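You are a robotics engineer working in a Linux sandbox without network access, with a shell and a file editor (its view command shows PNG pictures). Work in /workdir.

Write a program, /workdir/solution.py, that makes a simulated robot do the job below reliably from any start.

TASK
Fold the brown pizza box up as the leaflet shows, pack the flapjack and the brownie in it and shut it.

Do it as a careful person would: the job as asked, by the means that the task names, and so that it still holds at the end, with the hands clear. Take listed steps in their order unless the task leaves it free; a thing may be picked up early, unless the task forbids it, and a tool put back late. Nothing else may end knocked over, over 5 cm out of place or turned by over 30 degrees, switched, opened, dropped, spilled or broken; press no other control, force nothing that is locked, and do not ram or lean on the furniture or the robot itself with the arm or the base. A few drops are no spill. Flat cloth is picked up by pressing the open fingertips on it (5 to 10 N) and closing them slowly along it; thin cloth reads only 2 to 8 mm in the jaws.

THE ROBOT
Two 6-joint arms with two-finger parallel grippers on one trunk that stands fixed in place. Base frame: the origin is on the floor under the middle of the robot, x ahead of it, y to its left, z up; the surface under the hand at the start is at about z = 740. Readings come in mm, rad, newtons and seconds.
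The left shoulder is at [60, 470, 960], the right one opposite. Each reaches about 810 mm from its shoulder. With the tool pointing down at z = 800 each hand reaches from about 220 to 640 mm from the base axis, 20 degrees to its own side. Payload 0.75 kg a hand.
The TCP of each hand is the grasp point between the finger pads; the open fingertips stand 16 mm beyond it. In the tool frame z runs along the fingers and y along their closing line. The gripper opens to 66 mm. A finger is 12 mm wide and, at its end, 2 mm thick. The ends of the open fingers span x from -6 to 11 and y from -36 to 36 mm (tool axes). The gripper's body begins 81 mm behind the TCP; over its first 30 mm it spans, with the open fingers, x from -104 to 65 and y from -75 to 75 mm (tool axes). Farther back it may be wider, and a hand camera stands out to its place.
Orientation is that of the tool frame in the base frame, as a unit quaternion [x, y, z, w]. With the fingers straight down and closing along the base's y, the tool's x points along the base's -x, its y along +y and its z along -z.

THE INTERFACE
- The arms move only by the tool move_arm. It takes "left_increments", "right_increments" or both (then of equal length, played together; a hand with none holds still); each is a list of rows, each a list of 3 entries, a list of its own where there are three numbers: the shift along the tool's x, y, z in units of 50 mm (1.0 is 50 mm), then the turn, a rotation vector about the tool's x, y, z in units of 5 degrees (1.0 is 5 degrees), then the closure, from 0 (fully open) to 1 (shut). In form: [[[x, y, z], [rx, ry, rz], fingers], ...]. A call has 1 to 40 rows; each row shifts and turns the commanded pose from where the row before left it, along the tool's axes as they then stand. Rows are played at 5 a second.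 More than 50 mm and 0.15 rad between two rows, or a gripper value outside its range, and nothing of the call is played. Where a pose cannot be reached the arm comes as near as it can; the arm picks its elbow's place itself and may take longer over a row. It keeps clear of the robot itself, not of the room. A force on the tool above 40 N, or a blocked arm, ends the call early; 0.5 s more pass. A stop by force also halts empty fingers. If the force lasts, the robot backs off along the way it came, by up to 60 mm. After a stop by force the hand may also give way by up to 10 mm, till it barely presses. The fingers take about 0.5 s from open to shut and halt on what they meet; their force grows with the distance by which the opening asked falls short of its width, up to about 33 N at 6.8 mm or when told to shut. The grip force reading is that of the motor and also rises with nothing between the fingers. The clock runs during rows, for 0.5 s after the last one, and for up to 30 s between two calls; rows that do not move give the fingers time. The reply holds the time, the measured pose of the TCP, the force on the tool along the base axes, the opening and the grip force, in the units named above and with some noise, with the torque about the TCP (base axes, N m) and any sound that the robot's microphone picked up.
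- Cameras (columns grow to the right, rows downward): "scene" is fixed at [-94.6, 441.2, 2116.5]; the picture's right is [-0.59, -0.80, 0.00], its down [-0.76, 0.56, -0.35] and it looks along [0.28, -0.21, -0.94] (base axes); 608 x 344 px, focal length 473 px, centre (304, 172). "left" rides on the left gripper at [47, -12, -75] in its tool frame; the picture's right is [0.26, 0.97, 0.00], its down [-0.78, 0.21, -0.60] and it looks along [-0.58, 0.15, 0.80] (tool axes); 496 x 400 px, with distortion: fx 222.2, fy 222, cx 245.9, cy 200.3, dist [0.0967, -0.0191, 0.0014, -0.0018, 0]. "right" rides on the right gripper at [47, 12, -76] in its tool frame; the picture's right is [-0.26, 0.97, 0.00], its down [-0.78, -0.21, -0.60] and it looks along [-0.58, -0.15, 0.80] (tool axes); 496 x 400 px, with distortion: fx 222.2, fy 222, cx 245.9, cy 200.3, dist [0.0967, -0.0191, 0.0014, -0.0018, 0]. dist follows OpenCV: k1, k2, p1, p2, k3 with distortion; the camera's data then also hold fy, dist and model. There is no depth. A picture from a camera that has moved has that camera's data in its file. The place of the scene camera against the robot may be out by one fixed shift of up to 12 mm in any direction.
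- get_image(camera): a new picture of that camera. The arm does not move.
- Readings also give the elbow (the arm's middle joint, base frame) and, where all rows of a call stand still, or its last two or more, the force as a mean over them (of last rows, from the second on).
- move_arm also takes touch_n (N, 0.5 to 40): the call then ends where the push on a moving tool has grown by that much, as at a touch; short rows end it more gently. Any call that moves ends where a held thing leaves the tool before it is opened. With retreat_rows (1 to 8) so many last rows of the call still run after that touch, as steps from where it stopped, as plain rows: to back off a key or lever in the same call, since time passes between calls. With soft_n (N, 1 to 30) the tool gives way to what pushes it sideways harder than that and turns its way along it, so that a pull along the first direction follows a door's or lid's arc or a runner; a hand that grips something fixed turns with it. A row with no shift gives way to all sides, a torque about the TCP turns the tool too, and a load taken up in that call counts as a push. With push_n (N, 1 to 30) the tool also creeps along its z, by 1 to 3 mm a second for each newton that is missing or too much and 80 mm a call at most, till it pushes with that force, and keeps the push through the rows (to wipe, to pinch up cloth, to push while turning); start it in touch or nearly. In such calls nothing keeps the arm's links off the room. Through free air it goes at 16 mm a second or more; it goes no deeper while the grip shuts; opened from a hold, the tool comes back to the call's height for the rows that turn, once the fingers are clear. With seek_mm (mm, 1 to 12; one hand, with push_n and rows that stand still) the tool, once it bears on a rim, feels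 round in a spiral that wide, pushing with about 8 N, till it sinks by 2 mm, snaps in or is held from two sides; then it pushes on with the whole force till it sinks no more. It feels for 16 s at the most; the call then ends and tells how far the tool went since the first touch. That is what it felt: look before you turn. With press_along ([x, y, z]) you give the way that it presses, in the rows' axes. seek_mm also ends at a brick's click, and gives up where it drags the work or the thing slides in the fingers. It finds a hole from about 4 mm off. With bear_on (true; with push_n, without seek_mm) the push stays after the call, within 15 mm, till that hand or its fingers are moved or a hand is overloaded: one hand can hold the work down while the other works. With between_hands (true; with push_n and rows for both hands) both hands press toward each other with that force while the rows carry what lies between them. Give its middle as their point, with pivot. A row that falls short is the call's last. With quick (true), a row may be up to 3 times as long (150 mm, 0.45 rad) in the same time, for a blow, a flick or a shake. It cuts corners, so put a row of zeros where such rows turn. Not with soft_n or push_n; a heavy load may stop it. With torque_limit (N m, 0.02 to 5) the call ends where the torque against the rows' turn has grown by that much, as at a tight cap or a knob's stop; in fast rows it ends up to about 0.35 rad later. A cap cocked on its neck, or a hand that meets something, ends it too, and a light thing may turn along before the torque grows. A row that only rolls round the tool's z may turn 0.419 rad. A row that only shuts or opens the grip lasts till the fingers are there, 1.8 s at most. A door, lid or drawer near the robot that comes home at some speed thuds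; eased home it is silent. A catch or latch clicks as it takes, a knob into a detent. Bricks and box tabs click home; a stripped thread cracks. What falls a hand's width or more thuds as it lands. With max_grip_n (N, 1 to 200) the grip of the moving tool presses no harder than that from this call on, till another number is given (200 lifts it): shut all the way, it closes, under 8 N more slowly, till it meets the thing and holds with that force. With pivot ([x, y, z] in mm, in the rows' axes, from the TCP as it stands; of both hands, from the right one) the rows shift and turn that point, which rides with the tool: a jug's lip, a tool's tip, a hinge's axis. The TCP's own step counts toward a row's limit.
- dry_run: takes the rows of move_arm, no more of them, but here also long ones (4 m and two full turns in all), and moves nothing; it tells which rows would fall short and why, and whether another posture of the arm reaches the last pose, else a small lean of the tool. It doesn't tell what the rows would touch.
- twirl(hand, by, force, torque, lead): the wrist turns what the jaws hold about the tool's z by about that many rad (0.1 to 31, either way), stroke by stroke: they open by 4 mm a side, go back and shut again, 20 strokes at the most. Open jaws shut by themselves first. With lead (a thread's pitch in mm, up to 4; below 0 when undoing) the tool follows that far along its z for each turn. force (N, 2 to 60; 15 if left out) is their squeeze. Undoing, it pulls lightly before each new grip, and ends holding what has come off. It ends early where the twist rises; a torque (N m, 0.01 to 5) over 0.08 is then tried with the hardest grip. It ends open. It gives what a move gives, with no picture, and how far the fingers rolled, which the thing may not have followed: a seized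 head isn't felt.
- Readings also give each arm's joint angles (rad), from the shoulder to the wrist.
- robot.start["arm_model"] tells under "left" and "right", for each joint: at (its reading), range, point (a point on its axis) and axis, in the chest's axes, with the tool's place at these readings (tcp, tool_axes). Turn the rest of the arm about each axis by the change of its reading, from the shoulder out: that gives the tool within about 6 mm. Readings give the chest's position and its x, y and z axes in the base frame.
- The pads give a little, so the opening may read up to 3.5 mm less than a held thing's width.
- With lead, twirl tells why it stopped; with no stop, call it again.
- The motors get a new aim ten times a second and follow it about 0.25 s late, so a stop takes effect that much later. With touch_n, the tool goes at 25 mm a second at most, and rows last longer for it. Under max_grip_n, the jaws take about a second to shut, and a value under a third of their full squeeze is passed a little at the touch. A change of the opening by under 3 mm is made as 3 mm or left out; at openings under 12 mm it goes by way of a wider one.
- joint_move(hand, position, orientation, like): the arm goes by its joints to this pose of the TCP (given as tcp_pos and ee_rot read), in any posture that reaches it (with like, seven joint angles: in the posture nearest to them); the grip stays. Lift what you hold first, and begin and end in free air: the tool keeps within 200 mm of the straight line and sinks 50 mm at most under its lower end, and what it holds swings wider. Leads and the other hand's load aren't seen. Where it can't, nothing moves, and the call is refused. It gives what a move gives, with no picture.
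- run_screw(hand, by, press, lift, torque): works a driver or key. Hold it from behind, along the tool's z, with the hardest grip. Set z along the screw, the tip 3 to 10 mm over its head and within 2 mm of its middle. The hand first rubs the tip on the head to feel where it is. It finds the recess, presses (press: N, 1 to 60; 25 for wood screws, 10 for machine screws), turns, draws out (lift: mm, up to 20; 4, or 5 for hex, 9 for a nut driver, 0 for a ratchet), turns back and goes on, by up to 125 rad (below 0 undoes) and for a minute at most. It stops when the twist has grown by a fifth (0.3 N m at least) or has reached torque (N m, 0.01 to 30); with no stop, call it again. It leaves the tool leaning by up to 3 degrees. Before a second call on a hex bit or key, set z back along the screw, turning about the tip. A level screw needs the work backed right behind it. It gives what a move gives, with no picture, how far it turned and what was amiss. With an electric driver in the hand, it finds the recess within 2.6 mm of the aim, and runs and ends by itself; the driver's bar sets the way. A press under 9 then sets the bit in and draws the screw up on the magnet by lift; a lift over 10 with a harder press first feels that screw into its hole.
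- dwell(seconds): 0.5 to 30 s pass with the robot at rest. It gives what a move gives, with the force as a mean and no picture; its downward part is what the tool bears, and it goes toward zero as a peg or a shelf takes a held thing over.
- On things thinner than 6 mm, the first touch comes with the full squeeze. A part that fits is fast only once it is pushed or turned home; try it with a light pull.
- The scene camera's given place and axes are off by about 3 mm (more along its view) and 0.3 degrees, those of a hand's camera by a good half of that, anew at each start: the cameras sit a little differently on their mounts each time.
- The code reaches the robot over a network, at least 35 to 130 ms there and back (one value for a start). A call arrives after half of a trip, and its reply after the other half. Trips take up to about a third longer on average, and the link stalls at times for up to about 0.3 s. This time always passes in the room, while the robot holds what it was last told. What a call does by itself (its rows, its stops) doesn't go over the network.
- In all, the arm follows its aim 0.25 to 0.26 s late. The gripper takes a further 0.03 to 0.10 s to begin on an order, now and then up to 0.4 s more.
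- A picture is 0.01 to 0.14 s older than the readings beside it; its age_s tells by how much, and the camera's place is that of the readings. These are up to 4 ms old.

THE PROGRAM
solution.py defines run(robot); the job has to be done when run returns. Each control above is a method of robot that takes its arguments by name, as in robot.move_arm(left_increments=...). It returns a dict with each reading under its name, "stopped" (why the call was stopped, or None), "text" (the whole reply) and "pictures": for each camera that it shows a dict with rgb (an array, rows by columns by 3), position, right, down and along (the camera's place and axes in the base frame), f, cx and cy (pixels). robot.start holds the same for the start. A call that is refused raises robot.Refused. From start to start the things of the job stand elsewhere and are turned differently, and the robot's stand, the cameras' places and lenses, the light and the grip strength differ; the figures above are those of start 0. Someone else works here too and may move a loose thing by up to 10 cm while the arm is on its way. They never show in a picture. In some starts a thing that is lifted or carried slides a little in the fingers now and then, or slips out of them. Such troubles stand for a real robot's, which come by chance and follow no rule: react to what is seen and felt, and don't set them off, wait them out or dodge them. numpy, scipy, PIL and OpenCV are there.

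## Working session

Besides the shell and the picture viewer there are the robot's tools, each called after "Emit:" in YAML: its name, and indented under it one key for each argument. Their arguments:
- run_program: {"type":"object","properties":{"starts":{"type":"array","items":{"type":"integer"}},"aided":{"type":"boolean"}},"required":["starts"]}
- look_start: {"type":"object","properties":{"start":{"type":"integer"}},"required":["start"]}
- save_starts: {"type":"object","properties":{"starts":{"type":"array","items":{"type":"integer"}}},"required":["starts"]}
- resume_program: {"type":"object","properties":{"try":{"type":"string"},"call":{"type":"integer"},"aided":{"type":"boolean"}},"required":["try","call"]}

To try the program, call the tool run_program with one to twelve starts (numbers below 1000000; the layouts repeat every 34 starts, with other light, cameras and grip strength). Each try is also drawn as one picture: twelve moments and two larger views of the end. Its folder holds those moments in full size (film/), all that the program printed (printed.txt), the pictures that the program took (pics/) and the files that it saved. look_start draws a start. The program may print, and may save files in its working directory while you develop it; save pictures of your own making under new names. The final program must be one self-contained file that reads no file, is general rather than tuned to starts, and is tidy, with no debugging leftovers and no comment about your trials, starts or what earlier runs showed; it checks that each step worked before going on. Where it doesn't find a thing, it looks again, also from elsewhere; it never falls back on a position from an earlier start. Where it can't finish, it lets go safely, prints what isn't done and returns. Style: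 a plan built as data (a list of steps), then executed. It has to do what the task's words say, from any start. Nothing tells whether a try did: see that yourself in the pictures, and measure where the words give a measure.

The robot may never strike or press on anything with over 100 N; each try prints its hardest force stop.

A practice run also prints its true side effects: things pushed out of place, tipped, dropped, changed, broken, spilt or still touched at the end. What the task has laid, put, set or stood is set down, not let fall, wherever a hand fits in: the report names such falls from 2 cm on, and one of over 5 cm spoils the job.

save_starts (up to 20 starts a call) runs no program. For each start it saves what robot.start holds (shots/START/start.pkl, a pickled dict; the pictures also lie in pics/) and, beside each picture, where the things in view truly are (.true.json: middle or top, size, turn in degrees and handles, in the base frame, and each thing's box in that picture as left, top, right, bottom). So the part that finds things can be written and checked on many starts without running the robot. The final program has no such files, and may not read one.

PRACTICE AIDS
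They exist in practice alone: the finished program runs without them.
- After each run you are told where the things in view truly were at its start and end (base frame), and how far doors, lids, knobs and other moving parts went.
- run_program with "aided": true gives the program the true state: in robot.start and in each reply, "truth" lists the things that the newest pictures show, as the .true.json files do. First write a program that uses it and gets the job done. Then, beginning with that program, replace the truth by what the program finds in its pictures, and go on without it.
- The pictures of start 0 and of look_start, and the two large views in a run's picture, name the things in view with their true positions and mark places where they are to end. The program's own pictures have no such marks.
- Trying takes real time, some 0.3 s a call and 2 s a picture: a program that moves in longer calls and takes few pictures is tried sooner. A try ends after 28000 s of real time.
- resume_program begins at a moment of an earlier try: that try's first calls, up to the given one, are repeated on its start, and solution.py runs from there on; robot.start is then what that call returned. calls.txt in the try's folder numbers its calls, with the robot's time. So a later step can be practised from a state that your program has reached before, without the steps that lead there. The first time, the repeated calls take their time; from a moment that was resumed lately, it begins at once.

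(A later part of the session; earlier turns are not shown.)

```bash
cd /workdir; cat src/e_rig.py src/f_roles.py
```

```text
# ---------------------------------------------------------------- the room and moving about in it


class Room:
    """Where everything is."""

    def __init__(self, shoulders):
        self.shoulders = np.array(shoulders)
        self.leaflet = None            # a frame at the middle of its lower edge, x toward the wall
        self.box, self.bars = None, []

    def clearance(self, balls, low=False):
        """The gap between each ball and the robot's mount, the leaflet and the wall. Low ones pass under the plate."""
        x, y, z, r = np.moveaxis(balls, -1, 0)
        aside = np.hypot(x - self.shoulders[0, 0], abs(y) - abs(self.shoulders[0, 1]))
        plate = np.max([x - PLATE_FRONT, z - PLATE_TOP, abs(y) - PLATE_END], 0)
        gap = np.minimum(plate, np.maximum(aside - 95, z - self.shoulders[0, 2] - 50))
        gap = np.where(low, np.hypot(x, y) - PLATE_FRONT, gap)
        if self.leaflet is None:
            return np.minimum(gap, z - TABLE - LEAFLET_HEIGHT - 10) - r
        deep, along, high = np.moveaxis(apply(inv(self.leaflet), balls[..., :3]), -1, 0)
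        board = np.maximum(high * sin(LEAFLET_LEAN) - deep * cos(LEAFLET_LEAN),
                           np.maximum(abs(along) - LEAFLET_WIDTH / 2, high - LEAFLET_HEIGHT))
        return np.minimum(gap, np.minimum(board - 10, TABLE_BACK - deep)) - r

    def support(self, points):
        """How far inside the table's edges these points lie."""
        deep, along, _ = np.moveaxis(apply(inv(self.leaflet), points), -1, 0)
        return np.minimum(np.minimum(deep - TABLE_FRONT, TABLE_BACK - deep), TABLE_END - abs(along))

    def loose_balls(self, but=None):
        return np.vstack([[0, 0, 0, 0]] + [thing.balls() for thing in [self.box] + self.bars if thing not in (None, but)])


def search_way(start, target, clear):
    """Postures from start to target with clear ways between them, found by growing branches from both ends; or None."""
    random, trees = np.random.default_rng(0), ([[start]], [[target]])
    for k in range(1200):
        own, other = trees[k % 2], trees[1 - k % 2]
        aim = np.clip((start + target) / 2 + random.normal(size=6) * [30, 30, 35, 50, 25, 70], *LIMITS)
        branch = min(own, key=lambda branch: norm(branch[-1] - aim))
        new = branch[-1] + 25 * unit(aim - branch[-1])
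        if clear(branch[-1], new):
            own.append(branch + [new])
            near = min(other, key=lambda branch: norm(branch[-1] - new))
            if clear(new, near[-1]):
                rest = (own[-1] + near[::-1])[::1 - k % 2 * 2]
                stops = [rest.pop(0)]
                while rest:
                    farthest = next((n for n in range(len(rest) - 1, 0, -1) if clear(stops[-1], rest[n])), 0)
                    stops, rest = stops + [rest[farthest]], rest[farthest + 1:]
                return stops
    return None


class Rig:
    """Both arms, their cameras and the room."""

    def __init__(self, robot):
        self.robot = robot
        self.arms = [Arm(name, robot.start) for name in ('left', 'right')]
        self.room = Room([arm.shoulder for arm in self.arms])
        self.heard = ''

    def other(self, arm):
        return self.arms[arm is self.arms[0]]

    def take(self, reply):
        for arm in self.arms:
            arm.read(reply)
            if reply['stopped']:
                arm.sent = arm.read_tip @ inv(TIP)
        self.heard += ''.join(line for line in reply['text'].splitlines() if line.startswith('heard'))
        return reply['stopped']

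    def play(self, aims, **options):
        """Lead the arms through their lists of aims, together. Where fingers only lose touch, they carry on."""
        count, done, stops = max(map(len, aims.values())), 0, 0
        aims = {arm: own + [arm.aim(arm.goal)] * (count - len(own)) for arm, own in aims.items()}
        while done < count:
            rows, served = {arm.name + '_increments': [] for arm in aims}, []
            while done < count:
                parts = max(len(between(arm.sent, own[done][0], 48, 8.3)) for arm, own in aims.items())
                if len(served) + parts > 40:
                    break
                for arm, own in aims.items():
                    rows[arm.name + '_increments'] += arm.rows(*own[done], parts)
                served, done = served + [done] * parts, done + 1
            carrying = any(arm.holds_bar for arm in aims)
            stopped = self.take(self.robot.move_arm(**rows, **options))
            if stopped:
                if 'held thing left' not in stopped or carrying or stops > 5:
                    raise Trouble(stopped)
                row = re.search(r'row (\d+)', stopped)
                done, stops = served[min(int(row[1]), len(served)) - 1 if row else -1], stops + 1

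    def go(self, arm, ways, within=np.eye(4), **options):
        self.play({arm: arm.aims([way.within(within) for way in ways])}, **options)

    def wait(self, seconds):
        self.take(self.robot.dwell(seconds=seconds))

    def look(self, arm=None):
        name = arm.name if arm else 'scene'
        view = View(self.robot.get_image(camera=name)['pictures'][name], arm)
        for other in self.arms:
            if other is not arm:
                view.hide_balls(other.balls(other.q, other.width))
        return view

    def room_for(self, arm, q, gap, bar=None, grip=None):
        """How near the arm, and the bar that it holds in that grip, come to anything at each of these postures."""
        balls, other = arm.balls(q, gap), self.other(arm)
        if bar:
            balls = np.concatenate([placed(arm.forward(q) @ inv(grip), BAR_BALLS), balls], -2)
        near = apart(balls, other.balls(other.q, other.gap)) - 10
        outer = balls[..., :-UPPER_ARM_BALLS, :]
        things = np.minimum(apart(outer, self.room.loose_balls(bar)), outer[..., 2] - outer[..., 3] - TABLE)
        return np.minimum(near.min(-1), np.minimum(things, self.room.clearance(outer)).min(-1))

    def route(self, arm, start, target, gap, *load):
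        """A clear way in joint space from one posture to another, or None."""
        def raised(q, by):
            up, slack = arm.solve(shift(z=by) @ arm.forward(q))
            return up if slack > 0 else q - [0, by / 12, 0, 0, 0, 0]

        def through(stops):
            return np.vstack([arm.swing(a, b) for a, b in zip(stops, stops[1:])])

        def clear(*stops):
            path = through(stops)
            near_ends = (at_ends + cdist(path, [start, target]) / 2).min(1)
            needed = np.maximum(margin, np.minimum(near_ends, 6))
            return arm.slack(path).min() > slack and (self.room_for(arm, path, gap, *load) >= needed).all()

        at_ends = self.room_for(arm, np.array([start, target]), gap, *load) - 3
        margin = min(20, *at_ends)
        slack = min(0, arm.slack(start), arm.slack(target)) - 6
        middles = [raised((start + target) / 2, height) for height in (25, 60, 140)]
        options = [[]] + [[middle] for middle in middles] + [[raised(start, h), raised(target, h)] for h in (50, 120)]
        options += [[raised(start, h), via, raised(target, h)] for via in (middles[-1], self.home(arm)) for h in (0, 80)]
        for vias in options:
            if clear(start, *vias, target):
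                return through([start, *vias, target])
        margin = min(margin, 12)
        stops = search_way(start, target, clear)
        return stops and through(stops)

    def travel(self, arm, target, gap=None, *load):
        """Bring a hand through free air to a posture."""
        arm.gap = arm.gap if gap is None else gap
        path = self.route(arm, arm.goal, target, arm.gap, *load)
        if path is None:
            raise Trouble(f'no clear way for the {arm.name} hand')
        self.play({arm: [arm.aim(q) for q in path]})
        arm.sync()

    def travel_to(self, arm, pose, gap=None, *load):
        q, slack = arm.solve(pose)
        if slack < -10:
            raise Trouble(f'the {arm.name} hand cannot reach')
        self.travel(arm, q, gap, *load)

    @staticmethod
    def home(arm):
        return np.array([-10 * arm.side, -25, 95, 0, 85, 0])

    def go_home(self, arm):
        if abs(arm.goal - self.home(arm)).max() > 5:
            self.travel(arm, self.home(arm))

    def withdraw(self):
        """Let go, draw the fingers back the way they point, and take both arms home."""
        for arm in sorted(self.arms, key=lambda arm: -arm.tip[2, 3]):
            arm.goal, arm.load = arm.q, np.zeros(3)
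            if self.room_for(arm, arm.q[None], arm.width)[0] < 15 or arm.width > arm.gap + 1:
                gap = OPEN if arm.width > 6 else 24 * (arm.width > 1)
                for back in (shift(z=25) @ arm.tip @ shift(z=-65), shift(z=70) @ arm.tip, arm.tip @ shift(z=-40)):
                    if arm.solve(back)[1] > -8:
                        self.go(arm, [Way(arm.tip, gap, rest=2), Way(back, gap, pace=12)], max_grip_n=FULL_GRIP)
                        break
        for arm in sorted(self.arms, key=lambda arm: -arm.tip[2, 3]):
            self.go_home(arm)

    def confirm(self, arm, thing):
        """Correct a thing's place by what the hand's camera shows, till a picture needs no correction."""
        first = thing.state[:2].copy()
        for _ in range(3):
            belief = thing.roughly(4, 1.5, 6)
            fit = fit_outline(self.look(arm), thing.shape, belief.state, belief.cov, TIGHT, NARROW)
            if fit.due < 20:
                return
            if fit.share < .45 or norm(fit.state[:2] - first) > 16:
                break
            thing.expect_place(fit.state[:3], 2, 1)
            if norm(fit.state[:2] - belief.state[:2]) < 2.5:
                return
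        raise Trouble('a thing is not where it was')

    def look_over(self, target, aside=(0, 0), height=340):
        """A view of the target from as nearly above it, or above a point beside it, as a hand can get."""
        options = []
        for arm in self.arms:
            q = self.viewpoints(arm, target, [height, height + 70], [0, 10, 20, 32, 45])
            off = norm((arm.forward(q) @ arm.camera)[:, :2, 3] - target[:2] - aside, axis=1)
            options += zip(off + norm(q - arm.goal, axis=1) / 3, itertools.repeat(arm), q)
        if not options:
            raise Trouble('no place to look from')
        _, arm, q = min(options, key=lambda option: option[0])
        self.go_home(self.other(arm))
        self.travel(arm, q, OPEN)
        view = self.look(arm)
        self.go_home(arm)
        return view

    def viewpoints(self, arm, target, distances, tilts):
        """Free postures in which the hand's camera has the target in view, clear of the fingers."""
        azimuth, tilt, roll, distance = grid(range(0, 360, 30), tilts, range(0, 360, 30), distances).T
        cameras = shift(*target) @ pointing(azimuth, tilt, roll) @ shift(z=-distance) @ turn('x', -14)
        q, slack = arm.solve(cameras @ inv(arm.camera))
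        q = q[slack > 10]
        return q[self.room_for(arm, q, OPEN) > 25] if len(q) else q



# ---------------------------------------------------------------- sharing a step out between the hands

ENOUGH = 25.0                          # room to spare beyond this counts no more
UP = np.array([0, 0, 1.])


@dataclass
class Role:
    """One manner in which a hand can do its part of a step: named beats, each a list of waypoints."""
    beats: dict                        # in the box's frame
    cost: float = 0
    elsewhere: dict = field(default_factory=dict)      # beats in the base frame


class Part:
    """All roles for one part of a step, boiled down to key poses."""

    def __init__(self, roles, course, touched):
        obstacles = raised_balls(course, without=touched)
        self.roles = list(roles)
        self.keys, last = [], None     # (beat, index)
        for beat, ways in self.roles[0].beats.items():
            for k, way in enumerate(ways):
                if last is None or k == len(ways) - 1 or norm(to_vector(inv(last) @ way.pose)) > 30:
                    self.keys.append((beat, k))
                    last = way.pose
        self.gaps = [self.roles[0].beats[beat][k].gap for beat, k in self.keys]
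        ways = [[role.beats[beat][k] for beat, k in self.keys] for role in self.roles]
        balls = placed(np.array([[way.pose for way in row] for row in ways]), np.array(list(map(hand_balls, self.gaps))))
        poses = np.array([[shift(*np.divide(way.load, STIFFNESS)) @ way.pose for way in row] for row in ways])
        room = np.minimum(apart(balls, obstacles).min((1, 2)) + (6 if touched else -3),
                          (balls @ [0, 0, 1, -1])[..., UPPER_HAND].min((1, 2)))
        fit = room > 0
        self.roles = [role for role, good in zip(self.roles, fit) if good]
        self.poses, self.balls, self.room = poses[fit], balls[fit], np.minimum(2 * room[fit], ENOUGH)
        self.costs = np.array([role.cost for role in self.roles])

    def fitness(self, arm, room, pose):
        """For each role, its postures and how much the arm has to spare in it with the box at that pose."""
        q, slack = arm.solve(pose @ self.poses)
        spare = np.minimum(slack.min(1), self.room)
        spare[abs(np.diff(q, axis=1)).max((1, 2)) > 120] = -1
        able = spare > 0
        if able.any():
            near = room.clearance(placed(pose, self.balls[able].reshape(-1, 4))).reshape(able.sum(), -1)
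            spare[able] = np.minimum(spare[able], near.min(1))
        return q, spare

    def moments(self, other, order):
        """Pairs of own and other keys: the one hand moves while the other stands where it last stopped."""
        times = [[order.index(beat) for beat, _ in part.keys] for part in (self, other)]
        pairs = [(i, np.searchsorted(times[1], t) - 1) for i, t in enumerate(times[0]) if times[1][0] < t < times[1][-1]]
        pairs += [(np.searchsorted(times[0], t) - 1, j) for j, t in enumerate(times[1]) if times[0][0] < t < times[0][-1]]
        return pairs


@dataclass
class Cast:
    """Which arm takes the leading role, and the roles of the other arm."""
    spare: float
    arm: Arm
    roles: list


class Casting:
    """Finds the best cast of a step for any place of the box."""

    def __init__(self, rig, step, angles):
        self.rig = rig
        leading, *helping = step.parts(angles)
        course = [angles | change for change in step.course]
        self.lead = Part(leading, course, step.touched)
        self.helps = [Part(roles, course, touched) for roles, touched in helping]
        self.moments = [self.lead.moments(part, step.order) for part in self.helps]
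        self.between = [np.min([[apart(part.balls[:, j], balls[i]).min(1) for balls in self.lead.balls]
                                for i, j in moments], 0) - 10 for part, moments in zip(self.helps, self.moments)]
        low = self.lead.balls.reshape(-1, 4)
        self.floor = np.vstack([low[low[:, 2] - low[:, 3] < BAR.thickness + 4], floor_balls(course)])
        self.reach = {arm: np.array([self.reach_elsewhere(arm, role) for role in self.lead.roles]) for arm in rig.arms}

    def reach_elsewhere(self, arm, role):
        poses = np.array([way.pose for ways in role.elsewhere.values() for way in ways]).reshape(-1, 4, 4)
        room = self.rig.room.clearance(placed(poses, hand_balls(OPEN)))
        return min(arm.solve(poses)[1].min(initial=ENOUGH), room.min(initial=ENOUGH))

    def best(self, place):
        pose, room, best = on_table(*place), self.rig.room, Cast(0, None, [])
        for arm in self.rig.arms:
            q, spare = self.lead.fitness(arm, room, pose)
            spare = np.minimum(spare, self.reach[arm]) - self.lead.costs
            if spare.max() <= best.spare:
                continue
            helps = [part.fitness(self.rig.other(arm), room, pose) for part in self.helps]
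            for k in np.argsort(-spare)[:8]:
                if spare[k] <= best.spare:
                    break
                chosen = [self.partner(n, arm, k, q[k], *fit, best.spare) for n, fit in enumerate(helps)]
                total = min([spare[k]] + [score for score, _ in chosen])
                if total > best.spare:
                    best = Cast(total, arm, [self.lead.roles[k]] + [role for _, role in chosen])
        return best

    def partner(self, n, arm, k, lead_q, q, spare, least):
        """The role for a helping part that goes best with the leading role k, and its score."""
        part, other, best = self.helps[n], self.rig.other(arm), (least, None)
        own, theirs = np.array(self.moments[n]).T
        bound = np.minimum(spare, self.between[n][k]) - part.costs
        tries = [j for j in np.argsort(-bound)[:12] if bound[j] > least]
        if tries:
            lead = arm.balls(lead_q[own], OPEN)
            for j, balls in zip(tries, other.balls(q[tries][:, theirs], 0)):
                if bound[j] > best[0]:
                    near = min(min(apart(a[ARM], b).min(), apart(b[ARM], a).min()) for a, b in zip(lead, balls))
                    best = max(best, (min(bound[j], near - 15), part.roles[j]), key=lambda pair: pair[0])
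        return best


def raised_balls(course, without=()):
    """Balls along the panels that stand up at some time, in the box's frame."""
    balls = np.vstack([BOX.balls(BOX.state(angles), without) for angles in course]) - [0, 0, TABLE, 0]
    return np.vstack([balls[balls[:, 2] > 12], [0, 0, -1e3, 0]])


def floor_balls(course):
    """Balls along the panels that come as low as a bar's top at some time, in the box's frame."""
    balls = np.vstack([BOX.balls(BOX.state(angles)) for angles in course]) - [0, 0, TABLE, 0]
    return balls[balls[:, 2] < BAR.thickness + 8]


class Hand:
    """An arm at work in a role."""

    def __init__(self, rig, arm, role):
        self.rig, self.arm, self.role = rig, arm, role
        self.frame = rig.room.box.pose

    def come(self, beat, look=True):
        """Go to where the beat begins and take a fresh look at the box from there."""
        box, first = self.rig.room.box, self.role.beats[beat][0]
        self.rig.travel_to(self.arm, box.pose @ first.pose, first.gap)
        if look:
            self.rig.confirm(self.arm, box)
        self.frame = box.pose

    def play(self, beat, braced_by=None):
        self.follow(self.role.beats[beat], braced_by)

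    def follow(self, ways, braced_by=None):
        """A hand that holds the box meanwhile leans against the push."""
        aims = {hand.arm: [] for hand in (self, braced_by) if hand}
        for way in ways:
            own = self.arm.aims([way.within(self.frame)])
            aims[self.arm] += own
            if braced_by:
                holder = braced_by.arm
                aims[holder] += holder.brace(np.r_[-.7 * self.arm.load[:2], holder.load[2]], len(own))
        self.rig.play(aims)

    @property
    def lag(self):
        """From where the fingers were meant to be to where they are, in the box's axes."""
        return self.frame[:3, :3].T @ (self.arm.tip - self.arm.forward(self.arm.goal))[:3, 3]

    def feel(self, beat, direction, braced_by=None):
        """Play a beat that ends against something, and shift the role to where that was met."""
        self.play(beat, braced_by)
        off = self.lag @ direction
        self.frame = self.frame @ shift(*off * direction)
        return off

    def hold_down(self, force, look=True):
        """Press on the box till the arm's own reading shows about that force."""
        self.come('hold', look)
        self.feel('hold', UP)
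        way = self.role.beats['hold'][-1]
        for _ in range(3):
            missing = force - self.arm.force[2]
            if abs(missing) > 2:
                way = replace(way, load=way.load - .7 * missing * UP, rest=2)
                self.follow([way])
```

```bash
cd /workdir; cat src/g_steps.py
```

```text
# ---------------------------------------------------------------- the steps

SIDES = {'right': 1, 'left': -1}
FRONT = ('front wall', 'wall top', 'inner wall')
FRONT_EARS = ('right front ear', 'left front ear')
WALLS = ('right wall', 'left wall')
LID = ('back wall', 'lid', 'flap', 'right wing', 'left wing')
SPRING_BACK = .585                     # a crease that is held for SETTING seconds keeps this share of its angle
SETTING = 7
HOVER = 100.0


def leaning(lean, side, flip):
    """Fingers down, leaning toward x and toward y; the jaws close along x."""
    return turn('y', -lean) @ turn('x', side) @ pointing(0, 0, 90 * flip)


def rear_tip(hand, gap):
    """The lowest corner of the rear finger of a leaning hand, in the hand's own frame."""
    return shift(-5 * np.sign(round(hand[2, 0], 1)), -np.sign(hand[0, 1]) * gap / 2)


def on_arc(angle, radius, height=0.0):
    """x and z of a point on a panel that is folded up by the angle, in the frame of its crease."""
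    return -radius * cos(angle), height + radius * sin(angle)


def push(angle, inward, onward):
    """A force on a panel that is folded up by the angle: toward its crease, and round it."""
    return inward * cos(angle) + onward * sin(angle), 0, onward * cos(angle) - inward * sin(angle)


def within(pose, **beats):
    return {beat: [way.within(pose) for way in ways] for beat, ways in beats.items()}


def pressing(spots):
    """Roles that hold the box down with shut fingers on one of the spots."""
    stances = [(tilt, roll) for tilt in (15, 33, 50) for roll in range(0, 360, 90 if tilt < 40 else 180)]
    for spot, azimuth, (tilt, roll) in itertools.product(spots, range(0, 360, 45), stances):
        above, near, on = (shift(*spot, z) @ pointing(azimuth, tilt, roll) for z in (HOVER, CARD + 9, CARD))
        yield Role({'hold': [Way(above, 0), Way(near, 0), Way(on, 0, -3 * UP, pace=3), Way(on, 0, -12 * UP, rest=2)],
                    'let go': [Way(on, 0, -6 * UP), Way(near, 0, pace=5), Way(above, 0)]}, cost=(tilt / 25) ** 2)


def pinch(angles, panel, side, u, v, tilt, flip):
    """The hand astride an upright panel at a point of the blank; a tilt above zero points it toward the lid."""
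    part = shift(z=-TABLE) @ BOX.parts(BOX.state(angles))[BOX.names.index(panel)]
    return part @ shift(side * u, v, CARD / 2) @ turn('z', 90 + side * (90 - tilt)) @ turn('y', 90) @ turn('z', 90 * flip)


def standing_walls(angles):
    return [(wall, side) for wall, side in zip(WALLS, SIDES.values()) if angles[wall] > 70]


def wall_grips(angles, places, tilts):
    """Poses astride the side walls that stand."""
    for (wall, side), v, tilt, flip in itertools.product(standing_walls(angles), places, tilts, (1, -1)):
        yield pinch(angles, wall, side, 86.5 + 32 + abs(tilt) / 8, v, tilt, flip)


def taking(pose, gap=44):
    return [Way(shift(z=65) @ pose, gap), Way(pose, gap, rest=1), Way(pose, 0, rest=3)]


def leaving(pose, gap=30):
    return [Way(pose, gap, rest=2), Way(shift(z=65) @ pose, gap)]


def check_pinch(hand):
    if not 1 < hand.arm.width < 6:
        raise Trouble(f'the {hand.arm.name} hand has no card in it')


class Step:
    title = ''
    order = ()                         # of the beats of all its parts
    touched = ()                       # the panels that the leading hand may touch
    course = [{}]                      # angles that the box goes through; the last are the result
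    mishaps = []                       # angles that it may be left with instead
    supports = np.zeros((0, 2))        # points in the box's frame that need the table under them
    focus = (0, 0)                     # the point from above which the result shows

    def parts(self, angles):
        """The roles for the leading hand; then for each part of the other hand its roles and what they touch."""
        raise NotImplementedError

    def perform(self, rig, *hands):
        raise NotImplementedError

    def done(self, rig):
        raise NotImplementedError


class Crease(Step):
    """Lift a flat panel by its edge, and bend it so far over that it springs back to the angle wanted."""
    order = ('hold', 'touch', 'push', 'flick', 'reach', 'bend', 'back', 'let go')

    def __init__(self, panel, length, angle, least, carried=()):
        self.title, self.panel, self.length = f'fold up the {panel}', panel, length
        self.angle, self.least, self.peak, self.reached = angle, least, angle / SPRING_BACK, None
        self.touched, self.crease = (panel, *carried), BOX.panels[panel].crease
        self.course = [{panel: a} for a in (60, 120, self.peak)] + [{panel: angle} | dict.fromkeys(carried, -30)]
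        self.mishaps = [{panel: a} | dict.fromkeys(carried, 0) for a in (0, 20, 40, 65)]
        self.supports = apply(self.crease, np.array([[-length - 10, 0, 0], [100, 0, 0]]))[:, :2]
        self.focus = self.supports[1]

    def parts(self, angles):
        spots = apply(self.crease, grid([90, 115, 140], [0], [0]))[:, :2]
        return [(self.lifting(angles.get(self.panel, 0), side, flip) for side in (-35, -25, -15, 15, 25, 35)
                 for flip in (1, -1)), (pressing(spots), ())]

    def lifting(self, start, side, flip):
        hand, edge, radius = leaning(9, side, flip), self.length, self.length - 12

        def at(x, z, gap=OPEN, **more):
            return Way(shift(x, 0, z) @ hand @ inv(rear_tip(hand, gap)), gap, **more)

        def on_face(angle, force, gap=22, **more):
            return at(*on_arc(angle - atan(CARD / 2, radius), radius, CARD / 2), gap, load=push(angle, 0, force), **more)

        def under_edge(angle):
            x, z = on_arc(angle, edge)
            return at(x + 1, max(z - 14, 1), load=(4, 0, 1.5 * (z > 15)), pace=6)

        outside, rest, beats = -edge - 11, self.peak * SPRING_BACK, {}
        above = at(outside, HOVER - 10)
        if start < 10:
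            beats = dict(
                touch=[above, at(outside, 12), at(outside, 0, load=(0, 0, -6), pace=4, rest=1)],
                push=[at(outside + 2, 0, load=(0, 0, -2)), at(-edge, 0, load=(0, 0, -2), pace=3),
                      at(-edge, 0, load=push(0, 9, 0)), at(-edge, 0, load=push(0, 17, 0), rest=1)],
                flick=[at(*on_arc(a, edge), load=push(a, 17, min(4, a / 3) + 1.5)) for a in np.linspace(0, 50, 9)[1:]])
            above, start = at(*on_arc(42, edge + 30)), 20
        arc = [under_edge(a) for a in (15, 25, 35, 45, 60, 75) if a > min(start - 12, 50)]
        return Role(within(
            self.crease, **beats,
            reach=[above, at(outside - 4, 40), at(outside, on_arc(max(start - 12, 0), edge)[1] / 2 + 1, pace=10)],
            bend=arc + [on_face(88, 4, rest=1)] + [on_face(a, 4, pace=8) for a in np.linspace(88, self.peak - 12, 7)[1:]]
            + [on_face(self.peak, 4, pace=4, rest=1)],
            back=[on_face(a, 0) for a in np.linspace(self.peak, rest, 6)[1:]]
            + [on_face(rest - 24, 0, 44), at(on_arc(rest - 24, radius)[0], HOVER - 10, 44)]), cost=abs(abs(side) - 22) / 6)

    def finger(self, hand):
        """At what angle about the crease the rear fingertip is, and how far from the crease."""
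        tip = inv(hand.frame @ self.crease) @ hand.arm.tip
        x, _, z = (tip @ rear_tip(tip, hand.arm.gap))[:3, 3] - [0, 0, CARD / 2]
        return atan(z, -x) + atan(CARD / 2, np.hypot(x, z)), np.hypot(x, z)

    def perform(self, rig, hand, holder):
        holder.hold_down(31)
        if 'flick' in hand.role.beats:
            hand.come('touch')
            hand.feel('touch', UP)
            if hand.feel('push', self.crease[:3, 0], holder) > 9:
                raise Trouble('the finger rode over the edge')
            hand.play('flick', holder)
            if not 5 < self.finger(hand)[0] < 110:
                raise Trouble('the finger slipped off the edge')
        else:
            hand.come('reach')
        hand.play('reach', holder)
        hand.play('bend', holder)
        for force in range(6, 25, 2):
            if self.finger(hand)[0] > self.peak - 2:
                break
            load = self.crease[:3, :3] @ push(self.peak, 0, force)
            hand.follow([replace(hand.role.beats['bend'][-1], load=load)], holder)
        rig.wait(SETTING)
        self.reached = self.finger(hand)[0]
        hand.play('back', holder)
        holder.play('let go')

    def done(self, rig):
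        angle = rig.room.box.angles[self.panel]
        if self.reached and self.angle / 2 < angle < self.least:
            self.peak = min(self.reached + (self.angle - angle) / SPRING_BACK, self.peak + 8, 168)
        self.reached = None
        return angle >= self.least


class Ear(Step):
    """Pinch an ear from above and twist it in."""
    order = ('hold', 'take', 'twist', 'back', 'let go')
    peak = 151

    def __init__(self, side, end):
        self.panel, self.side, self.end = f'{side} {end} ear', SIDES[side], 1 if end == 'back' else -1
        self.title, self.touched, self.twisted = f'fold in the {self.panel}', (self.panel,), False
        self.wall = f'{side} wall'
        self.course = [{self.panel: a, self.wall: 90} for a in (self.peak, 88)]
        self.mishaps = [{self.panel: a} for a in (-45, -15, 15)]

    def parts(self, angles):
        spots = grid([-45 * self.side], [-180, -40, 40, 130])
        return [(self.twisting(angles, tilt, flip) for tilt in (-15, 0, 15) for flip in (1, -1)), (pressing(spots), ())]

    def twisting(self, angles, tilt, flip):
        def at(angle, wall=91):
            return pinch({self.panel: angle, self.wall: wall}, self.panel, self.side, 86.5 + 34, self.end * (88.3 + 44),
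                         tilt, flip)

        start = angles[self.panel]
        return Role({'take': taking(at(start, angles[self.wall]), 58),
                     'twist': [Way(at(a), 0) for a in np.linspace(start, self.peak, 16)[1:]],
                     'back': [Way(at(a), 0) for a in np.linspace(self.peak, 88, 6)[1:]] + leaving(at(88))}, abs(tilt) / 2)

    def perform(self, rig, hand, holder):
        holder.hold_down(18)
        hand.come('take')
        hand.play('take')
        check_pinch(hand)
        hand.play('twist')
        rig.wait(SETTING)
        check_pinch(hand)
        self.twisted = True
        hand.play('back')
        holder.play('let go')

    def done(self, rig):
        return self.twisted and rig.room.box.angles[self.panel] > 55


class RaiseFront(Step):
    """Tip the box up by a side wall, put a finger under the front and fold that up at its lowest crease."""
    title = 'fold up the front wall'
    order = ('take', 'tip', 'under', 'lower', 'hold', 'fold', 'back', 'let go')
    touched = FRONT
    course = [{'front wall': a} for a in (20, 92, 48)]
    mishaps = [{'front wall': a} for a in (0, 15, 30)]
    supports = np.array([[0, -150.]])
    focus = (0, -40)

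    def parts(self, angles):
        return [(self.folding(side, flip) for side in (-30, -15, 0, 15, 30) for flip in (1, -1)),
                (map(self.tipping, wall_grips(angles, (-20, 10, 40), (-40, -20, 0))), WALLS),
                (pressing(grid([-25, 25], [0, 35])), ())]

    @staticmethod
    def tipping(grip):
        lid_end = shift(y=372)
        return Role({'take': taking(grip), 'tip': [Way(lid_end @ turn('x', -4.5) @ inv(lid_end) @ grip, 0, pace=6)],
                     'lower': [Way(shift(z=2) @ grip, 0, pace=6)] + leaving(shift(z=2) @ grip, 44)})

    @staticmethod
    def folding(side, flip):
        def at(x, z, lean, **more):
            hand = leaning(lean, side, flip)
            return Way(shift(x, 0, z) @ hand @ inv(rear_tip(hand, OPEN)), **more)

        return Role(within(
            BOX.panels['front wall'].crease,
            under=[at(-175, 60, 50), at(-165, 8, 50), at(-100, 8, 50, pace=10), at(-95, 18, 50, pace=10)],
            fold=[at(*on_arc(a, r), lean, pace=10)
                  for a, r, lean in ((25, 95, 45), (45, 92, 35), (60, 90, 25), (75, 90, 15), (92, 90, 10))],
            back=[at(*on_arc(a, r), 10) for a, r in ((70, 90), (45, 105), (42, 150))] + [at(-130, 140, 10)]),
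            cost=abs(side) / 8)

    def perform(self, rig, hand, lifter, holder):
        hand.come('under')
        lifter.come('take')
        lifter.play('take')
        check_pinch(lifter)
        lifter.play('tip')
        check_pinch(lifter)
        hand.play('under')
        lifter.play('lower')
        holder.hold_down(20, look=False)
        hand.play('fold')
        rig.wait(3)
        hand.play('back')
        holder.play('let go')

    def done(self, rig):
        return rig.room.box.angles['front wall'] > 36


class RollFront(Step):
    """Roll the inner wall over the front ears, then squeeze and rock it till its tabs click into the base."""
    title = 'roll the inner wall over and lock it'
    order = ('hold', 'roll', 'clasp', 'let go', 'squeeze', 'rock', 'leave')
    touched = FRONT + FRONT_EARS
    course = [dict(zip(FRONT, (90, 80, 100))) | dict.fromkeys(FRONT_EARS + WALLS, 90)]
    mishaps = [dict(zip(FRONT, angles)) for angles in ((48, 0, 0), (52, 30, 15), (52, 54, 32), (55, 50, 60))]
    focus = (0, -40)
    clicked = False

    def parts(self, angles):
        return [(self.rolling(side, flip) for side in (-20, -10, 0, 10, 20) for flip in (1, -1)),
                (pressing(grid([-25, 25], [35, 70])), ())]

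    @staticmethod
    def rolling(side, flip):
        def ahead(x, z, lean, load=(0, 0, 0), pace=8):
            return Way(shift(x, 0, z) @ leaning(lean, side, flip) @ shift(y=-flip * OPEN / 2), OPEN, load, pace)

        def astride(x, z, lean, gap, **more):
            return Way(shift(x, 0, z) @ leaning(lean, side, flip), gap, **more)

        over = [ahead(*on_arc(90 + a, 24, 58.6), 25 if a < 30 else 15, np.add(push(90 + a, 0, 6), (2, 0, 0)))
                for a in range(20, 121, 20)]
        return Role(within(
            BOX.panels['front wall'].crease,
            roll=[ahead(-110, 140, 25), ahead(-95, 70, 25, pace=20), ahead(-50, 75, 25, (2, 0, 0)),
                  ahead(-3, 82.6, 25, (4, 0, 0)), *over, ahead(28, 36, 8, (0, 0, -4)), ahead(28, 28, 4, (0, 0, -3))],
            clasp=[astride(8, 24, 0, 40, rest=1), astride(13, 26, 0, 29, rest=1)],
            squeeze=[astride(7, 24, -15, 29, pace=3), astride(7, 24, -15, 0, load=(0, 0, -4), rest=3)],
            rock=[astride(x, 24, lean, 0, load=(0, 0, -4), rest=2)
                  for lean, x in ((-10, 5), (-5, 4), (0, 3.5), (4, 3.5), (-5, 3), (-12, 1))],
            leave=[astride(3.5, 24, 0, 0)] + leaving(astride(3.5, 24, 0, 0).pose, OPEN)), cost=abs(side) / 4)

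    def perform(self, rig, hand, holder):
        holder.hold_down(22)
        hand.come('roll')
        rig.heard = ''
        hand.play('roll', holder)
        hand.play('clasp', holder)
        holder.play('let go')
        rig.room.box.expect_angles(self.course[-1], 5)
        rig.go_home(holder.arm)
        hand.play('squeeze')
        for _ in range(4):
            hand.play('rock')
            if 'click' in rig.heard:
                self.clicked = True
                break
        hand.play('leave')

    def done(self, rig):
        return rig.room.box.angles['front wall'] > 80


class RaiseLid(Step):
    """Pinch a wing and swing the lid up about the back wall's crease, so that it stays partly raised."""
    title = 'raise the lid'
    order = ('hold', 'take', 'swing', 'back', 'let go')
    touched = LID
    peak, rest = 72, 38
    course = [{'back wall': a, 'lid': a / 12} for a in (peak, rest)]
    mishaps = [{'back wall': a, 'lid': 0} for a in (0, 18)]
    focus = (0, 150)

    def parts(self, angles):
        grips = itertools.product(SIDES, (215, 245, 275), (-45, -30, -15), (1, -1))
        return [(self.swinging(angles, *grip) for grip in grips), (pressing(grid([-30, 30], [-20, 25])), ())]

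    def swinging(self, angles, side, v, tilt, flip):
        def at(angle):
            return pinch({'back wall': angle, 'lid': angle / 12, wing: 90}, wing, SIDES[side], 82 + 29, v, tilt, flip)

        wing, start = f'{side} wing', angles['back wall']
        free = at(self.rest)
        return Role({'take': taking(at(start)),
                     'swing': [Way(at(a), 0, pace=12) for a in np.linspace(start, self.peak, 10)[1:]],
                     'back': [Way(at(a), 0) for a in np.linspace(self.peak, self.rest, 5)[1:]]
                     + [Way(free, 30, rest=2), Way(free @ shift(z=-70), 30)]}, abs(tilt + 30) / 10)

    def perform(self, rig, hand, holder):
        holder.hold_down(20)
        hand.come('take')
        hand.play('take')
        check_pinch(hand)
        hand.play('swing')
        rig.wait(SETTING)
        hand.play('back')
        holder.play('let go')

    def done(self, rig):
        return rig.room.box.angles['back wall'] > 24


def on_lid(back_wall, lid, along, off=0.0):
    """The point so far along the lid from its crease and so far off its outer face."""
    pose = (shift(0, 91.5, CARD / 2) @ turn('x', back_wall) @ shift(y=57) @ turn('x', lid)
            @ shift(0, along, -CARD / 2 - off))
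    return shift(*pose[:3, 3])


class Shut(Step):
    """One hand pushes the lid up and over; the other curls the flap in behind the front wall and presses the lid home."""
    title = 'shut the lid'
    order = ('take', 'raise', 'free', 'lower', 'catch', 'block', 'tuck', 'press', 'off', 'leave')
    touched = LID
    course = [{'back wall': b, 'lid': a} for b, a in ((60, 10), (90, 20), (90, 45))] + [
        {'back wall': 89, 'lid': 92, 'flap': 87, 'right back ear': 90, 'left back ear': 90}]
    mishaps = [{'back wall': b, 'lid': a} for b, a in ((38, 3), (50, 15), (52, 35), (55, 55), (85, 45), (85, 65), (88, 78))]

    def parts(self, angles):
        return [(self.pushing(min(angles['back wall'], 88), angles['lid'], side, roll)
                 for side in range(-40, 41, 10) for roll in range(0, 360, 45)),
                (map(self.steadying, wall_grips(angles, (-45, -30), (45, 55))), WALLS + LID),
                ((self.tucking(side, flip) for side in (-20, -10, 0, 10, 20) for flip in (1, -1)), LID)]

    @staticmethod
    def steadying(grip):
        return Role({'take': [Way(grip @ shift(z=-90), 30), Way(grip, 30, rest=2), Way(grip, 0, (0, 0, -2), rest=3)],
                     'free': [Way(grip, 26, rest=2), Way(grip @ shift(z=-145), 26)]})

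    @staticmethod
    def pushing(back_wall, lid, side, roll):
        def at(point, tilt, **more):
            return Way(point @ turn('x', -tilt) @ turn('y', side) @ pointing(-90, 0, roll), 0, **more)

        stages = [(b, max(a, lid), along, tilt) for b, a, along, tilt in
                  ((45, 8, 145, 60), (62, 11, 140, 58), (80, 14, 135, 55), (90, 20, 130, 50), (90, 42, 128, 45)) if b > back_wall]
        return Role({
            'raise': [at(on_lid(back_wall, lid, stages[0][2], 45), stages[0][3])]
            + [at(on_lid(*pose), tilt, pace=12) for *pose, tilt in stages],
            'lower': [at(on_lid(90, 52, 110), 50, pace=8), at(on_lid(90, 62, 95), 55, pace=8)],
            'block': [at(on_lid(90, 62, 80, 20), 55), at(shift(0, 125, 100), 50), at(shift(0, 125, 45), 35),
                      at(shift(0, 96, 45), 30, pace=10)],
            'leave': [at(shift(0, 125, 45), 30), at(shift(0, 135, HOVER + 20), 30)]}, cost=abs(side) / 8)

    @staticmethod
    def tucking(side, flip):
        def at(short, tilt, gap, onward=0, down=0):
            upper = on_lid(90, 90 - short, 143.5)
            return Way(upper @ turn('z', 90) @ leaning(tilt, side, flip) @ shift(y=-flip * gap / 2), gap,
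                       (0, onward, -down), pace=8)

        first = at(38, 30, OPEN)
        return Role({
            'catch': [Way(shift(0, -90, 50) @ first.pose), replace(first, pace=20), at(25, 30, OPEN, 0, 2)],
            'tuck': [at(24, 33, 52, 2, 2), at(22, 35, 39, 3, 3), at(16, 41, 39, 3, 3), at(12, 44, 39, 3, 3),
                     at(12, 25, 50, 0, 3), at(11, 12, OPEN, 0, 3)],
            'press': [at(5, 10, OPEN, 0, 4), at(0, 10, OPEN, 0, 6)],
            'off': [at(3, 10, OPEN), replace(at(28, 10, OPEN), pace=20)]}, cost=abs(side) / 4)

    def perform(self, rig, pusher, steadier, tucker):
        steadier.come('take')
        steadier.play('take')
        check_pinch(steadier)
        pusher.come('raise', look=False)
        pusher.play('raise')
        rig.wait(4)
        steadier.play('free')
        pusher.play('lower')
        rig.room.box.expect_angles({'back wall': 90, 'lid': 66}, 5)
        tucker.come('catch', look=False)
        tucker.play('catch')
        pusher.play('block')
        tucker.play('tuck', pusher)
        tucker.play('press', pusher)
        rig.wait(8)
        tucker.play('off')
        pusher.play('leave')

    def done(self, rig):
        angles = rig.room.box.angles
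        return angles['back wall'] + angles['lid'] > 175
```

```bash
cd /workdir; cat src/h_plan.py src/i_look.py src/j_move.py
```

```text
# ---------------------------------------------------------------- where the box has to lie

SPACING = np.array([20, 30, 8.])       # of the places that are weighed: x, y, yaw
SWING = np.array([1, 1, 4.])           # mm that a change of x, y and yaw counts as
LEAST_SPARE = 2.0
BAR_GAP = 20.0                         # a bar that comes nearer than this to the work is in its way
DRAG_TURN = .06                        # degrees that the flat blank can be turned for each mm that it is dragged


def thinned(balls, cell):
    return balls[np.unique(np.round(balls[:, :3] / cell), axis=0, return_index=True)[1]]


def box_room(room, course, places, supports=np.zeros((0, 2))):
    """How much room the box has at each of the places, while it goes through these angles."""
    poses = on_table(*places.T)
    spare = room.support(apply(poses, with_column(grid([-66, 66], [-70, 130]), 0))).min(1)
    spare = np.minimum(spare, room.support(apply(poses, with_column(supports, 0))).min(1, initial=np.inf))
    balls = thinned(np.vstack([BOX.balls(BOX.state(angles)) for angles in course]) - [0, 0, TABLE, 0], 16)
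    for some in np.array_split(np.flatnonzero(spare > 0), len(places) // 500 + 1):
        world = placed(poses[some], balls)
        spare[some] = np.minimum(spare[some], room.clearance(world, low=balls[:, 2] < 25).min(1))
    return spare


def bar_gap(bar_poses, floor, box_poses):
    """The gap between a bar and some balls that lie in the box's frame, as seen from above."""
    points = apply(inv(box_poses) @ bar_poses, with_column(BAR.border[0], 0))
    return cKDTree(floor[:, :2]).query(points[..., :2])[0].min(-1)


def crowding(bars, floor, places, gap=BAR_GAP):
    """For each bar and each place of the box, whether the bar is in the way of those balls."""
    return np.array([bar_gap(bar.pose, floor, on_table(*places.T)) < gap for bar in bars], bool).reshape(len(bars), len(places))


def in_the_way(bar, floor, places):
    """Whether those balls come too near the bar at one place of the box, or on its way along several."""
    gaps = bar_gap(bar.pose, floor, on_table(*places.T))
    return gaps.min() < min(BAR_GAP - 6, gaps[0] - 3 if len(places) > 1 else np.inf)


class Stations:
    """Weighs the places on the table for each step, and picks a row of them that takes few moves of the box."""

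    def __init__(self, rig):
        self.rig, self.known = rig, {}
        axes = [np.arange(240, 750, SPACING[0]), np.arange(-360, 421, SPACING[1]),
                rig.room.box.state[2] + np.arange(-88, 89, SPACING[2])]
        self.places, self.shape = grid(*axes), tuple(map(len, axes))

    def spare(self, casting, step, angles, places):
        room = box_room(self.rig.room, [angles | change for change in step.course], places, step.supports)
        return np.array([min(spare, casting.best(place).spare) if spare > 0 else 0 for place, spare in zip(places, room)])

    def weighed(self, step, angles):
        """The places that are free before the step, in numbered regions, what each has to spare for the step,
        and the floor that the step needs."""
        key = step, isinstance(step, Pack) and tuple(np.round(step.bar.state / 10))
            casting, free = Casting(self.rig, step, angles), box_room(self.rig.room, [angles], self.places) > 3
            regions = ndimage.label(free.reshape(self.shape), np.ones((3, 3, 3)))[0].ravel()
            spare = np.zeros(len(free))
            spare[free] = self.spare(casting, step, angles, self.places[free])
            self.known[key] = regions, spare, casting.floor

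    def choose(self, steps, moves):
        """A place for each of the steps. The more moves the first has had, the less another is worth."""
        here, angles, bars = self.rig.room.box.state[:3], self.rig.room.box.angles, list(self.rig.room.bars)
        places = np.vstack([self.places, here])
        reached, total, crowded, history = np.array([len(self.places)]), np.zeros(1), np.zeros((len(bars), 1), bool), []
        for step in steps:
            regions, spare, floor = self.weighed(step, angles)
            regions = np.r_[regions, regions[self.nearest_free(regions, here)]]
            staying = reached[-1] == len(self.places)
            spare = np.r_[spare, self.spare(Casting(self.rig, step, angles), step, angles, here[None]) if staying else 0]
            able = np.flatnonzero(spare >= LEAST_SPARE)
            far = cdist(places[able] * SWING, places[reached] * SWING)
            possible = (regions[able, None] == regions[reached]) & (able[:, None] < len(self.places))
            if not standing_walls(angles):
                turned = abs(places[able, None, 2] - places[reached, 2])
                possible &= turned < SPACING[2] / 2 + DRAG_TURN * cdist(places[able, :2], places[reached, :2])
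            moving = np.where(possible, 3 + far / 150 + 3 * (far < 12) + (0 if history else .5 + 2 * moves), np.inf)
            gaps = np.where(able < len(self.places), BAR_GAP + 10, BAR_GAP)
            crowds = crowding(bars, floor, places[able], gaps)
            parking = np.einsum('b,bn,bm->nm', [bar.parking for bar in bars], crowds, ~crowded)
            costs = total + np.where(far < 1e-6, 0, moving) + parking
            if not np.isfinite(costs).any():
                raise Trouble(f'no place on the table to {step.title}')
            history.append((able, costs.argmin(1)))
            crowded = crowded[:, costs.argmin(1)] | crowds
            reached, total = able, costs.min(1) + np.maximum(16 - spare[able], 0) ** 2 / 20
            angles = angles | step.course[-1]
        k, row = total.argmin(), []
        for able, before in reversed(history):
            row.insert(0, places[able[k]])
            k = before[k]
        return row

    def needs(self, steps, row):
        """In turn, the floor that each move of the box and each step needs, and the box's places meanwhile."""
        place, angles, needs = self.rig.room.box.state[:3], self.rig.room.box.angles, []
        for step, station in zip(steps, row):
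            if not np.allclose(place, station):
                needs.append((floor_balls([angles]), self.path(step, angles, place, station)))
            needs.append((self.weighed(step, angles)[2], station[None]))
            place, angles = station, angles | step.course[-1]
        return needs

    def nearest_free(self, regions, place):
        return np.where(regions > 0, norm((self.places - place) * SWING, axis=1), np.inf).argmin()

    def path(self, step, angles, start, end):
        """Places that lead from one place to another, in straight stretches, and round the bars if that can be."""
        room, floor = self.rig.room, floor_balls([angles])
        free = self.places[self.weighed(step, angles)[0] > 0]
        hindrance = 1 + 8 * crowding(room.bars, floor, free).sum(0)
        a, b = cKDTree(free / SPACING).query_pairs(1.8, output_type='ndarray').T
        lengths = norm((free[a] - free[b]) * SWING, axis=1) * (hindrance[a] + hindrance[b])
        k, last = (norm((free - place) * SWING, axis=1).argmin() for place in (start, end))
        toward, corners = dijkstra(coo_matrix((lengths, (a, b)), (len(free),) * 2), False, last, True)[1], []
        while k >= 0:
            corners.append(free[k])
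            k = toward[k]
        corners, path = corners + [end], [start]
        avoided = [bar for bar in room.bars if not crowding([bar], floor, np.array(corners[2:] + [end]), BAR_GAP - 6).any()]
        while corners:
            for k in reversed(range(len(corners))):
                line = np.linspace(path[-1], corners[k], int(norm((corners[k] - path[-1]) * SWING) / 15) + 2)
                spare = box_room(room, [angles], line)
                if spare.min() > min(3, spare[0] - 1) and not any(in_the_way(bar, floor, line) for bar in avoided):
                    break
            path, corners = path + list(line[1:]), corners[k + 1:]


# ---------------------------------------------------------------- keeping track of the things

ASIDE = [(0, 0), (-130, 0), (0, 130), (0, -130)]       # where to look from, one after another
CLEAR_LEAD = 120                       # pixels by which one guess has to beat the others
WORK_MIDDLE = np.array([400, 100, TABLE])


def varied(postures, count, start):
    """So many postures that differ as much as can be, in a handy order."""
    weight = np.array([2, 2, 2, 1, 1.5, .7])
    chosen = [postures[norm(postures - start, axis=1).argmin()]]
    while len(chosen) < count:
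        chosen.append(postures[cdist(postures * weight, np.array(chosen) * weight).min(1).argmax()])
    tours = [[chosen[0], *rest] for rest in itertools.permutations(chosen[1:])]
    return min(tours, key=lambda tour: norm(np.diff(tour, axis=0), axis=1).sum())


def look_around(rig, target, count):
    """Views of the target, so many from each hand."""
    views = []
    for arm in rig.arms:
        for far in range(380, 700, 50):
            postures = rig.viewpoints(arm, target, [far, far + 60], [0, 15, 28, 40, 50])
            if len(postures) > 60:
                break
        for q in varied(postures, count, arm.goal) if len(postures) else []:
            with suppress(Trouble):
                rig.travel(arm, q, OPEN)
                views.append(rig.look(arm))
        rig.go_home(arm)
    return views


def survey(rig):
    """Find the blank, calibrate both arms on it, and find the leaflet and the bars."""
    room, pictures = rig.room, rig.robot.start['pictures']
    first = [View(pictures['scene'])] + [View(pictures[arm.name], arm) for arm in rig.arms]
    for arm in sorted(rig.arms, key=lambda arm: -arm.tip[2, 3]):
        rig.go_home(arm)
    for attempt in range(3):
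        scene = rig.look()
        views = look_around(rig, WORK_MIDDLE, 2) if attempt else first
        room.box = find_box([scene] + views, {}, np.arange(-180, 180, 6.), LOOSE)
        if room.box:
            views = look_around(rig, apply(room.box.pose, np.array([[0, 20, 0]]))[0], 6)
            if calibrate(rig.arms, views, room.box):
                room.leaflet = find_leaflet(table_map([scene] + views))
                if room.leaflet is not None:
                    break
    else:
        raise Trouble('the blank and the leaflet were not both found')
    rig.wait(.5)
    for arm in rig.arms:
        arm.sync()
    for _ in range(2):
        bar = Thing(BAR, (*WORK_MIDDLE[:2], 0))
        bar.lost = True
        seek_bar(rig, bar, [scene] + views)
        room.bars.append(bar)


def seek_bar(rig, bar, views=()):
    """Find a lost bar in the views, or else look where it last was and then along the table."""
    targets = [bar.pose[:3, 3], *apply(rig.room.leaflet, grid([-230], (-400, -150, 100, 350), [0]))]
    while not (views and find_bar(views, rig.room, bar)):
        if not targets:
            raise Trouble('a bar was not found')
        with suppress(Trouble):
            views = [*views, rig.look_over(targets.pop(0), height=400)]


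def miss_bars(view, bars):
    """Note the bars that ought to show in a view and do not."""
    for bar in bars:
        belief = bar.roughly(4, 2)
        fit = fit_outline(view, BAR, belief.state, belief.cov, TIGHT, NARROW)
        bar.lost |= fit.due > 25 and (fit.share < .4 or norm(fit.state[:2] - bar.state[:2]) > 10)


def seek_box(rig, guesses):
    """Find the box anew, folded as in one of the guesses."""
    box = rig.room.box
    for aside in ASIDE:
        views = [rig.look(), rig.look_over(apply(box.pose, np.array([[0, 60, 0]]))[0], aside, 450)]
        for guess in guesses:
            found = find_box(views, box.angles | guess, box.state[2] + np.arange(-60, 61, 6.), TIGHT)
            if found:
                box.expect_place(found.state[:3], 8, 3)
                return
    raise Trouble('the box was not found')


def inspect(rig, guesses, focus=(0, 0)):
    """Find out by looking where the box lies, which guess about its angles holds, and how large they are.

    Where the pictures do not tell the guesses apart, the first is taken.
    """
    box = rig.room.box
    for attempt in range(2):
        beliefs, scores, seen = [], np.zeros(len(guesses)), False
        scores[0] = CLEAR_LEAD / 2
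        for guess in guesses:
            belief = box.roughly(10, 3, 3)
            belief.expect_angles(guess, 12)
            beliefs.append(belief)
        for aside in ASIDE[:3]:
            view = rig.look_over(apply(box.pose, np.array([[*focus, 0]]))[0], aside)
            miss_bars(view, rig.room.bars)
            fits = [fit_outline(view, BOX, belief.state, belief.cov, TIGHT, WIDE[2:]) for belief in beliefs]
            if max(fit.share for fit in fits) < .6:
                continue
            for belief, fit in zip(beliefs, fits):
                belief.state, belief.cov = fit.state, fit.cov
            surest = max(fits, key=lambda fit: fit.share)
            scores += view.agreement(BOX, [np.r_[surest.state[:3], fit.state[3:]] for fit in fits], surest.camera)
            best, seen = beliefs[scores.argmax()], True
            rivals = [score for score, belief in zip(scores, beliefs) if abs(belief.state - best.state).max() > 25]
            if scores.max() > max(rivals, default=0) + CLEAR_LEAD:
                break
        if seen:
            box.state, box.cov = best.state, best.cov
            return
        if attempt == 0:
            seek_box(rig, guesses)
    raise Trouble('the box does not look as it should')


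# ---------------------------------------------------------------- moving the box


class Slide(Step):
    """Take the box by a side wall, or press on the flat blank with both fingertips, and slide it along a path."""
    order = ('take', 'leave')
    touched = WALLS

    def parts(self, angles):
        grips = list(wall_grips(angles, (-45, 0, 45), (-40, -20, 0, 20, 40)))
        return [map(self.pinching, grips) if grips else self.dragging()]

    @staticmethod
    def pinching(grip):
        return Role({'take': taking(grip) + [Way(shift(z=2) @ grip, 0)], 'leave': leaving(grip)},
                    cost=4 * (1 + grip[2, 2]) * 5 + abs(grip[1, 3]) / 20)

    @staticmethod
    def dragging():
        for v, azimuth, tilt, roll in itertools.product((-35, 35, 235), range(0, 360, 30), (15, 30, 45), (0, 180)):
            above, near, on = (shift(0, v, z + 5 * sin(tilt)) @ pointing(azimuth, tilt, roll) for z in (70, CARD + 9, CARD))
            yield Role({'take': [Way(above), Way(near), Way(on, load=(0, 0, -3), pace=3), Way(on, load=(0, 0, -14), rest=1)],
                        'leave': [Way(on), Way(near, pace=5), Way(above)]}, cost=abs(tilt - 30) / 6 + v / 60)

    def leg(self, rig, path):
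        """The hand and the role that get farthest along the path, and how far."""
        part, options = Casting(rig, self, rig.room.box.angles).lead, []
        for arm in rig.arms:
            q, spare = map(np.array, zip(*(part.fitness(arm, rig.room, on_table(*place)) for place in path)))
            spare[1:][abs(np.diff(q, axis=0)).max((2, 3)) > 60] = -1
            spare = np.minimum.accumulate(spare)
            for role, own in zip(part.roles, spare.T):
                count = (own > 3).sum()
                options.append((count, min(own[count - 1], 15) - role.cost, arm, role))
        count, _, arm, role = max(options, key=lambda option: option[:2])
        if count < 2:
            raise Trouble('no hand can move the box')
        return Hand(rig, arm, role), count

    def along(self, rig, path):
        box = rig.room.box
        hand, count = self.leg(rig, path)
        hand.come('take')
        held = hand.role.beats['take'][-1]
        if held.gap:
            hand.feel('take', UP)
        else:
            hand.play('take')
            check_pinch(hand)
        held = held.within(inv(box.pose) @ hand.frame)
        ways = []
        for before, place in zip(path, path[1:count]):
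            way = held.within(on_table(*place))
            heading = unit((way.pose - on_table(*before) @ held.pose)[:3, 3])
            ways.append(replace(way, load=way.load - .3 * way.load[2] * heading, pace=16))
        rig.go(hand.arm, ways)
        if not held.gap:
            rig.go(hand.arm, [ways[-1]], shift(*(ways[-1].pose - hand.arm.tip)[:2, 3]))
        hand.frame = on_table(*path[count - 1]) @ inv(box.pose) @ hand.frame
        box.expect_place(path[count - 1], 10, 3)
        hand.play('leave')
```

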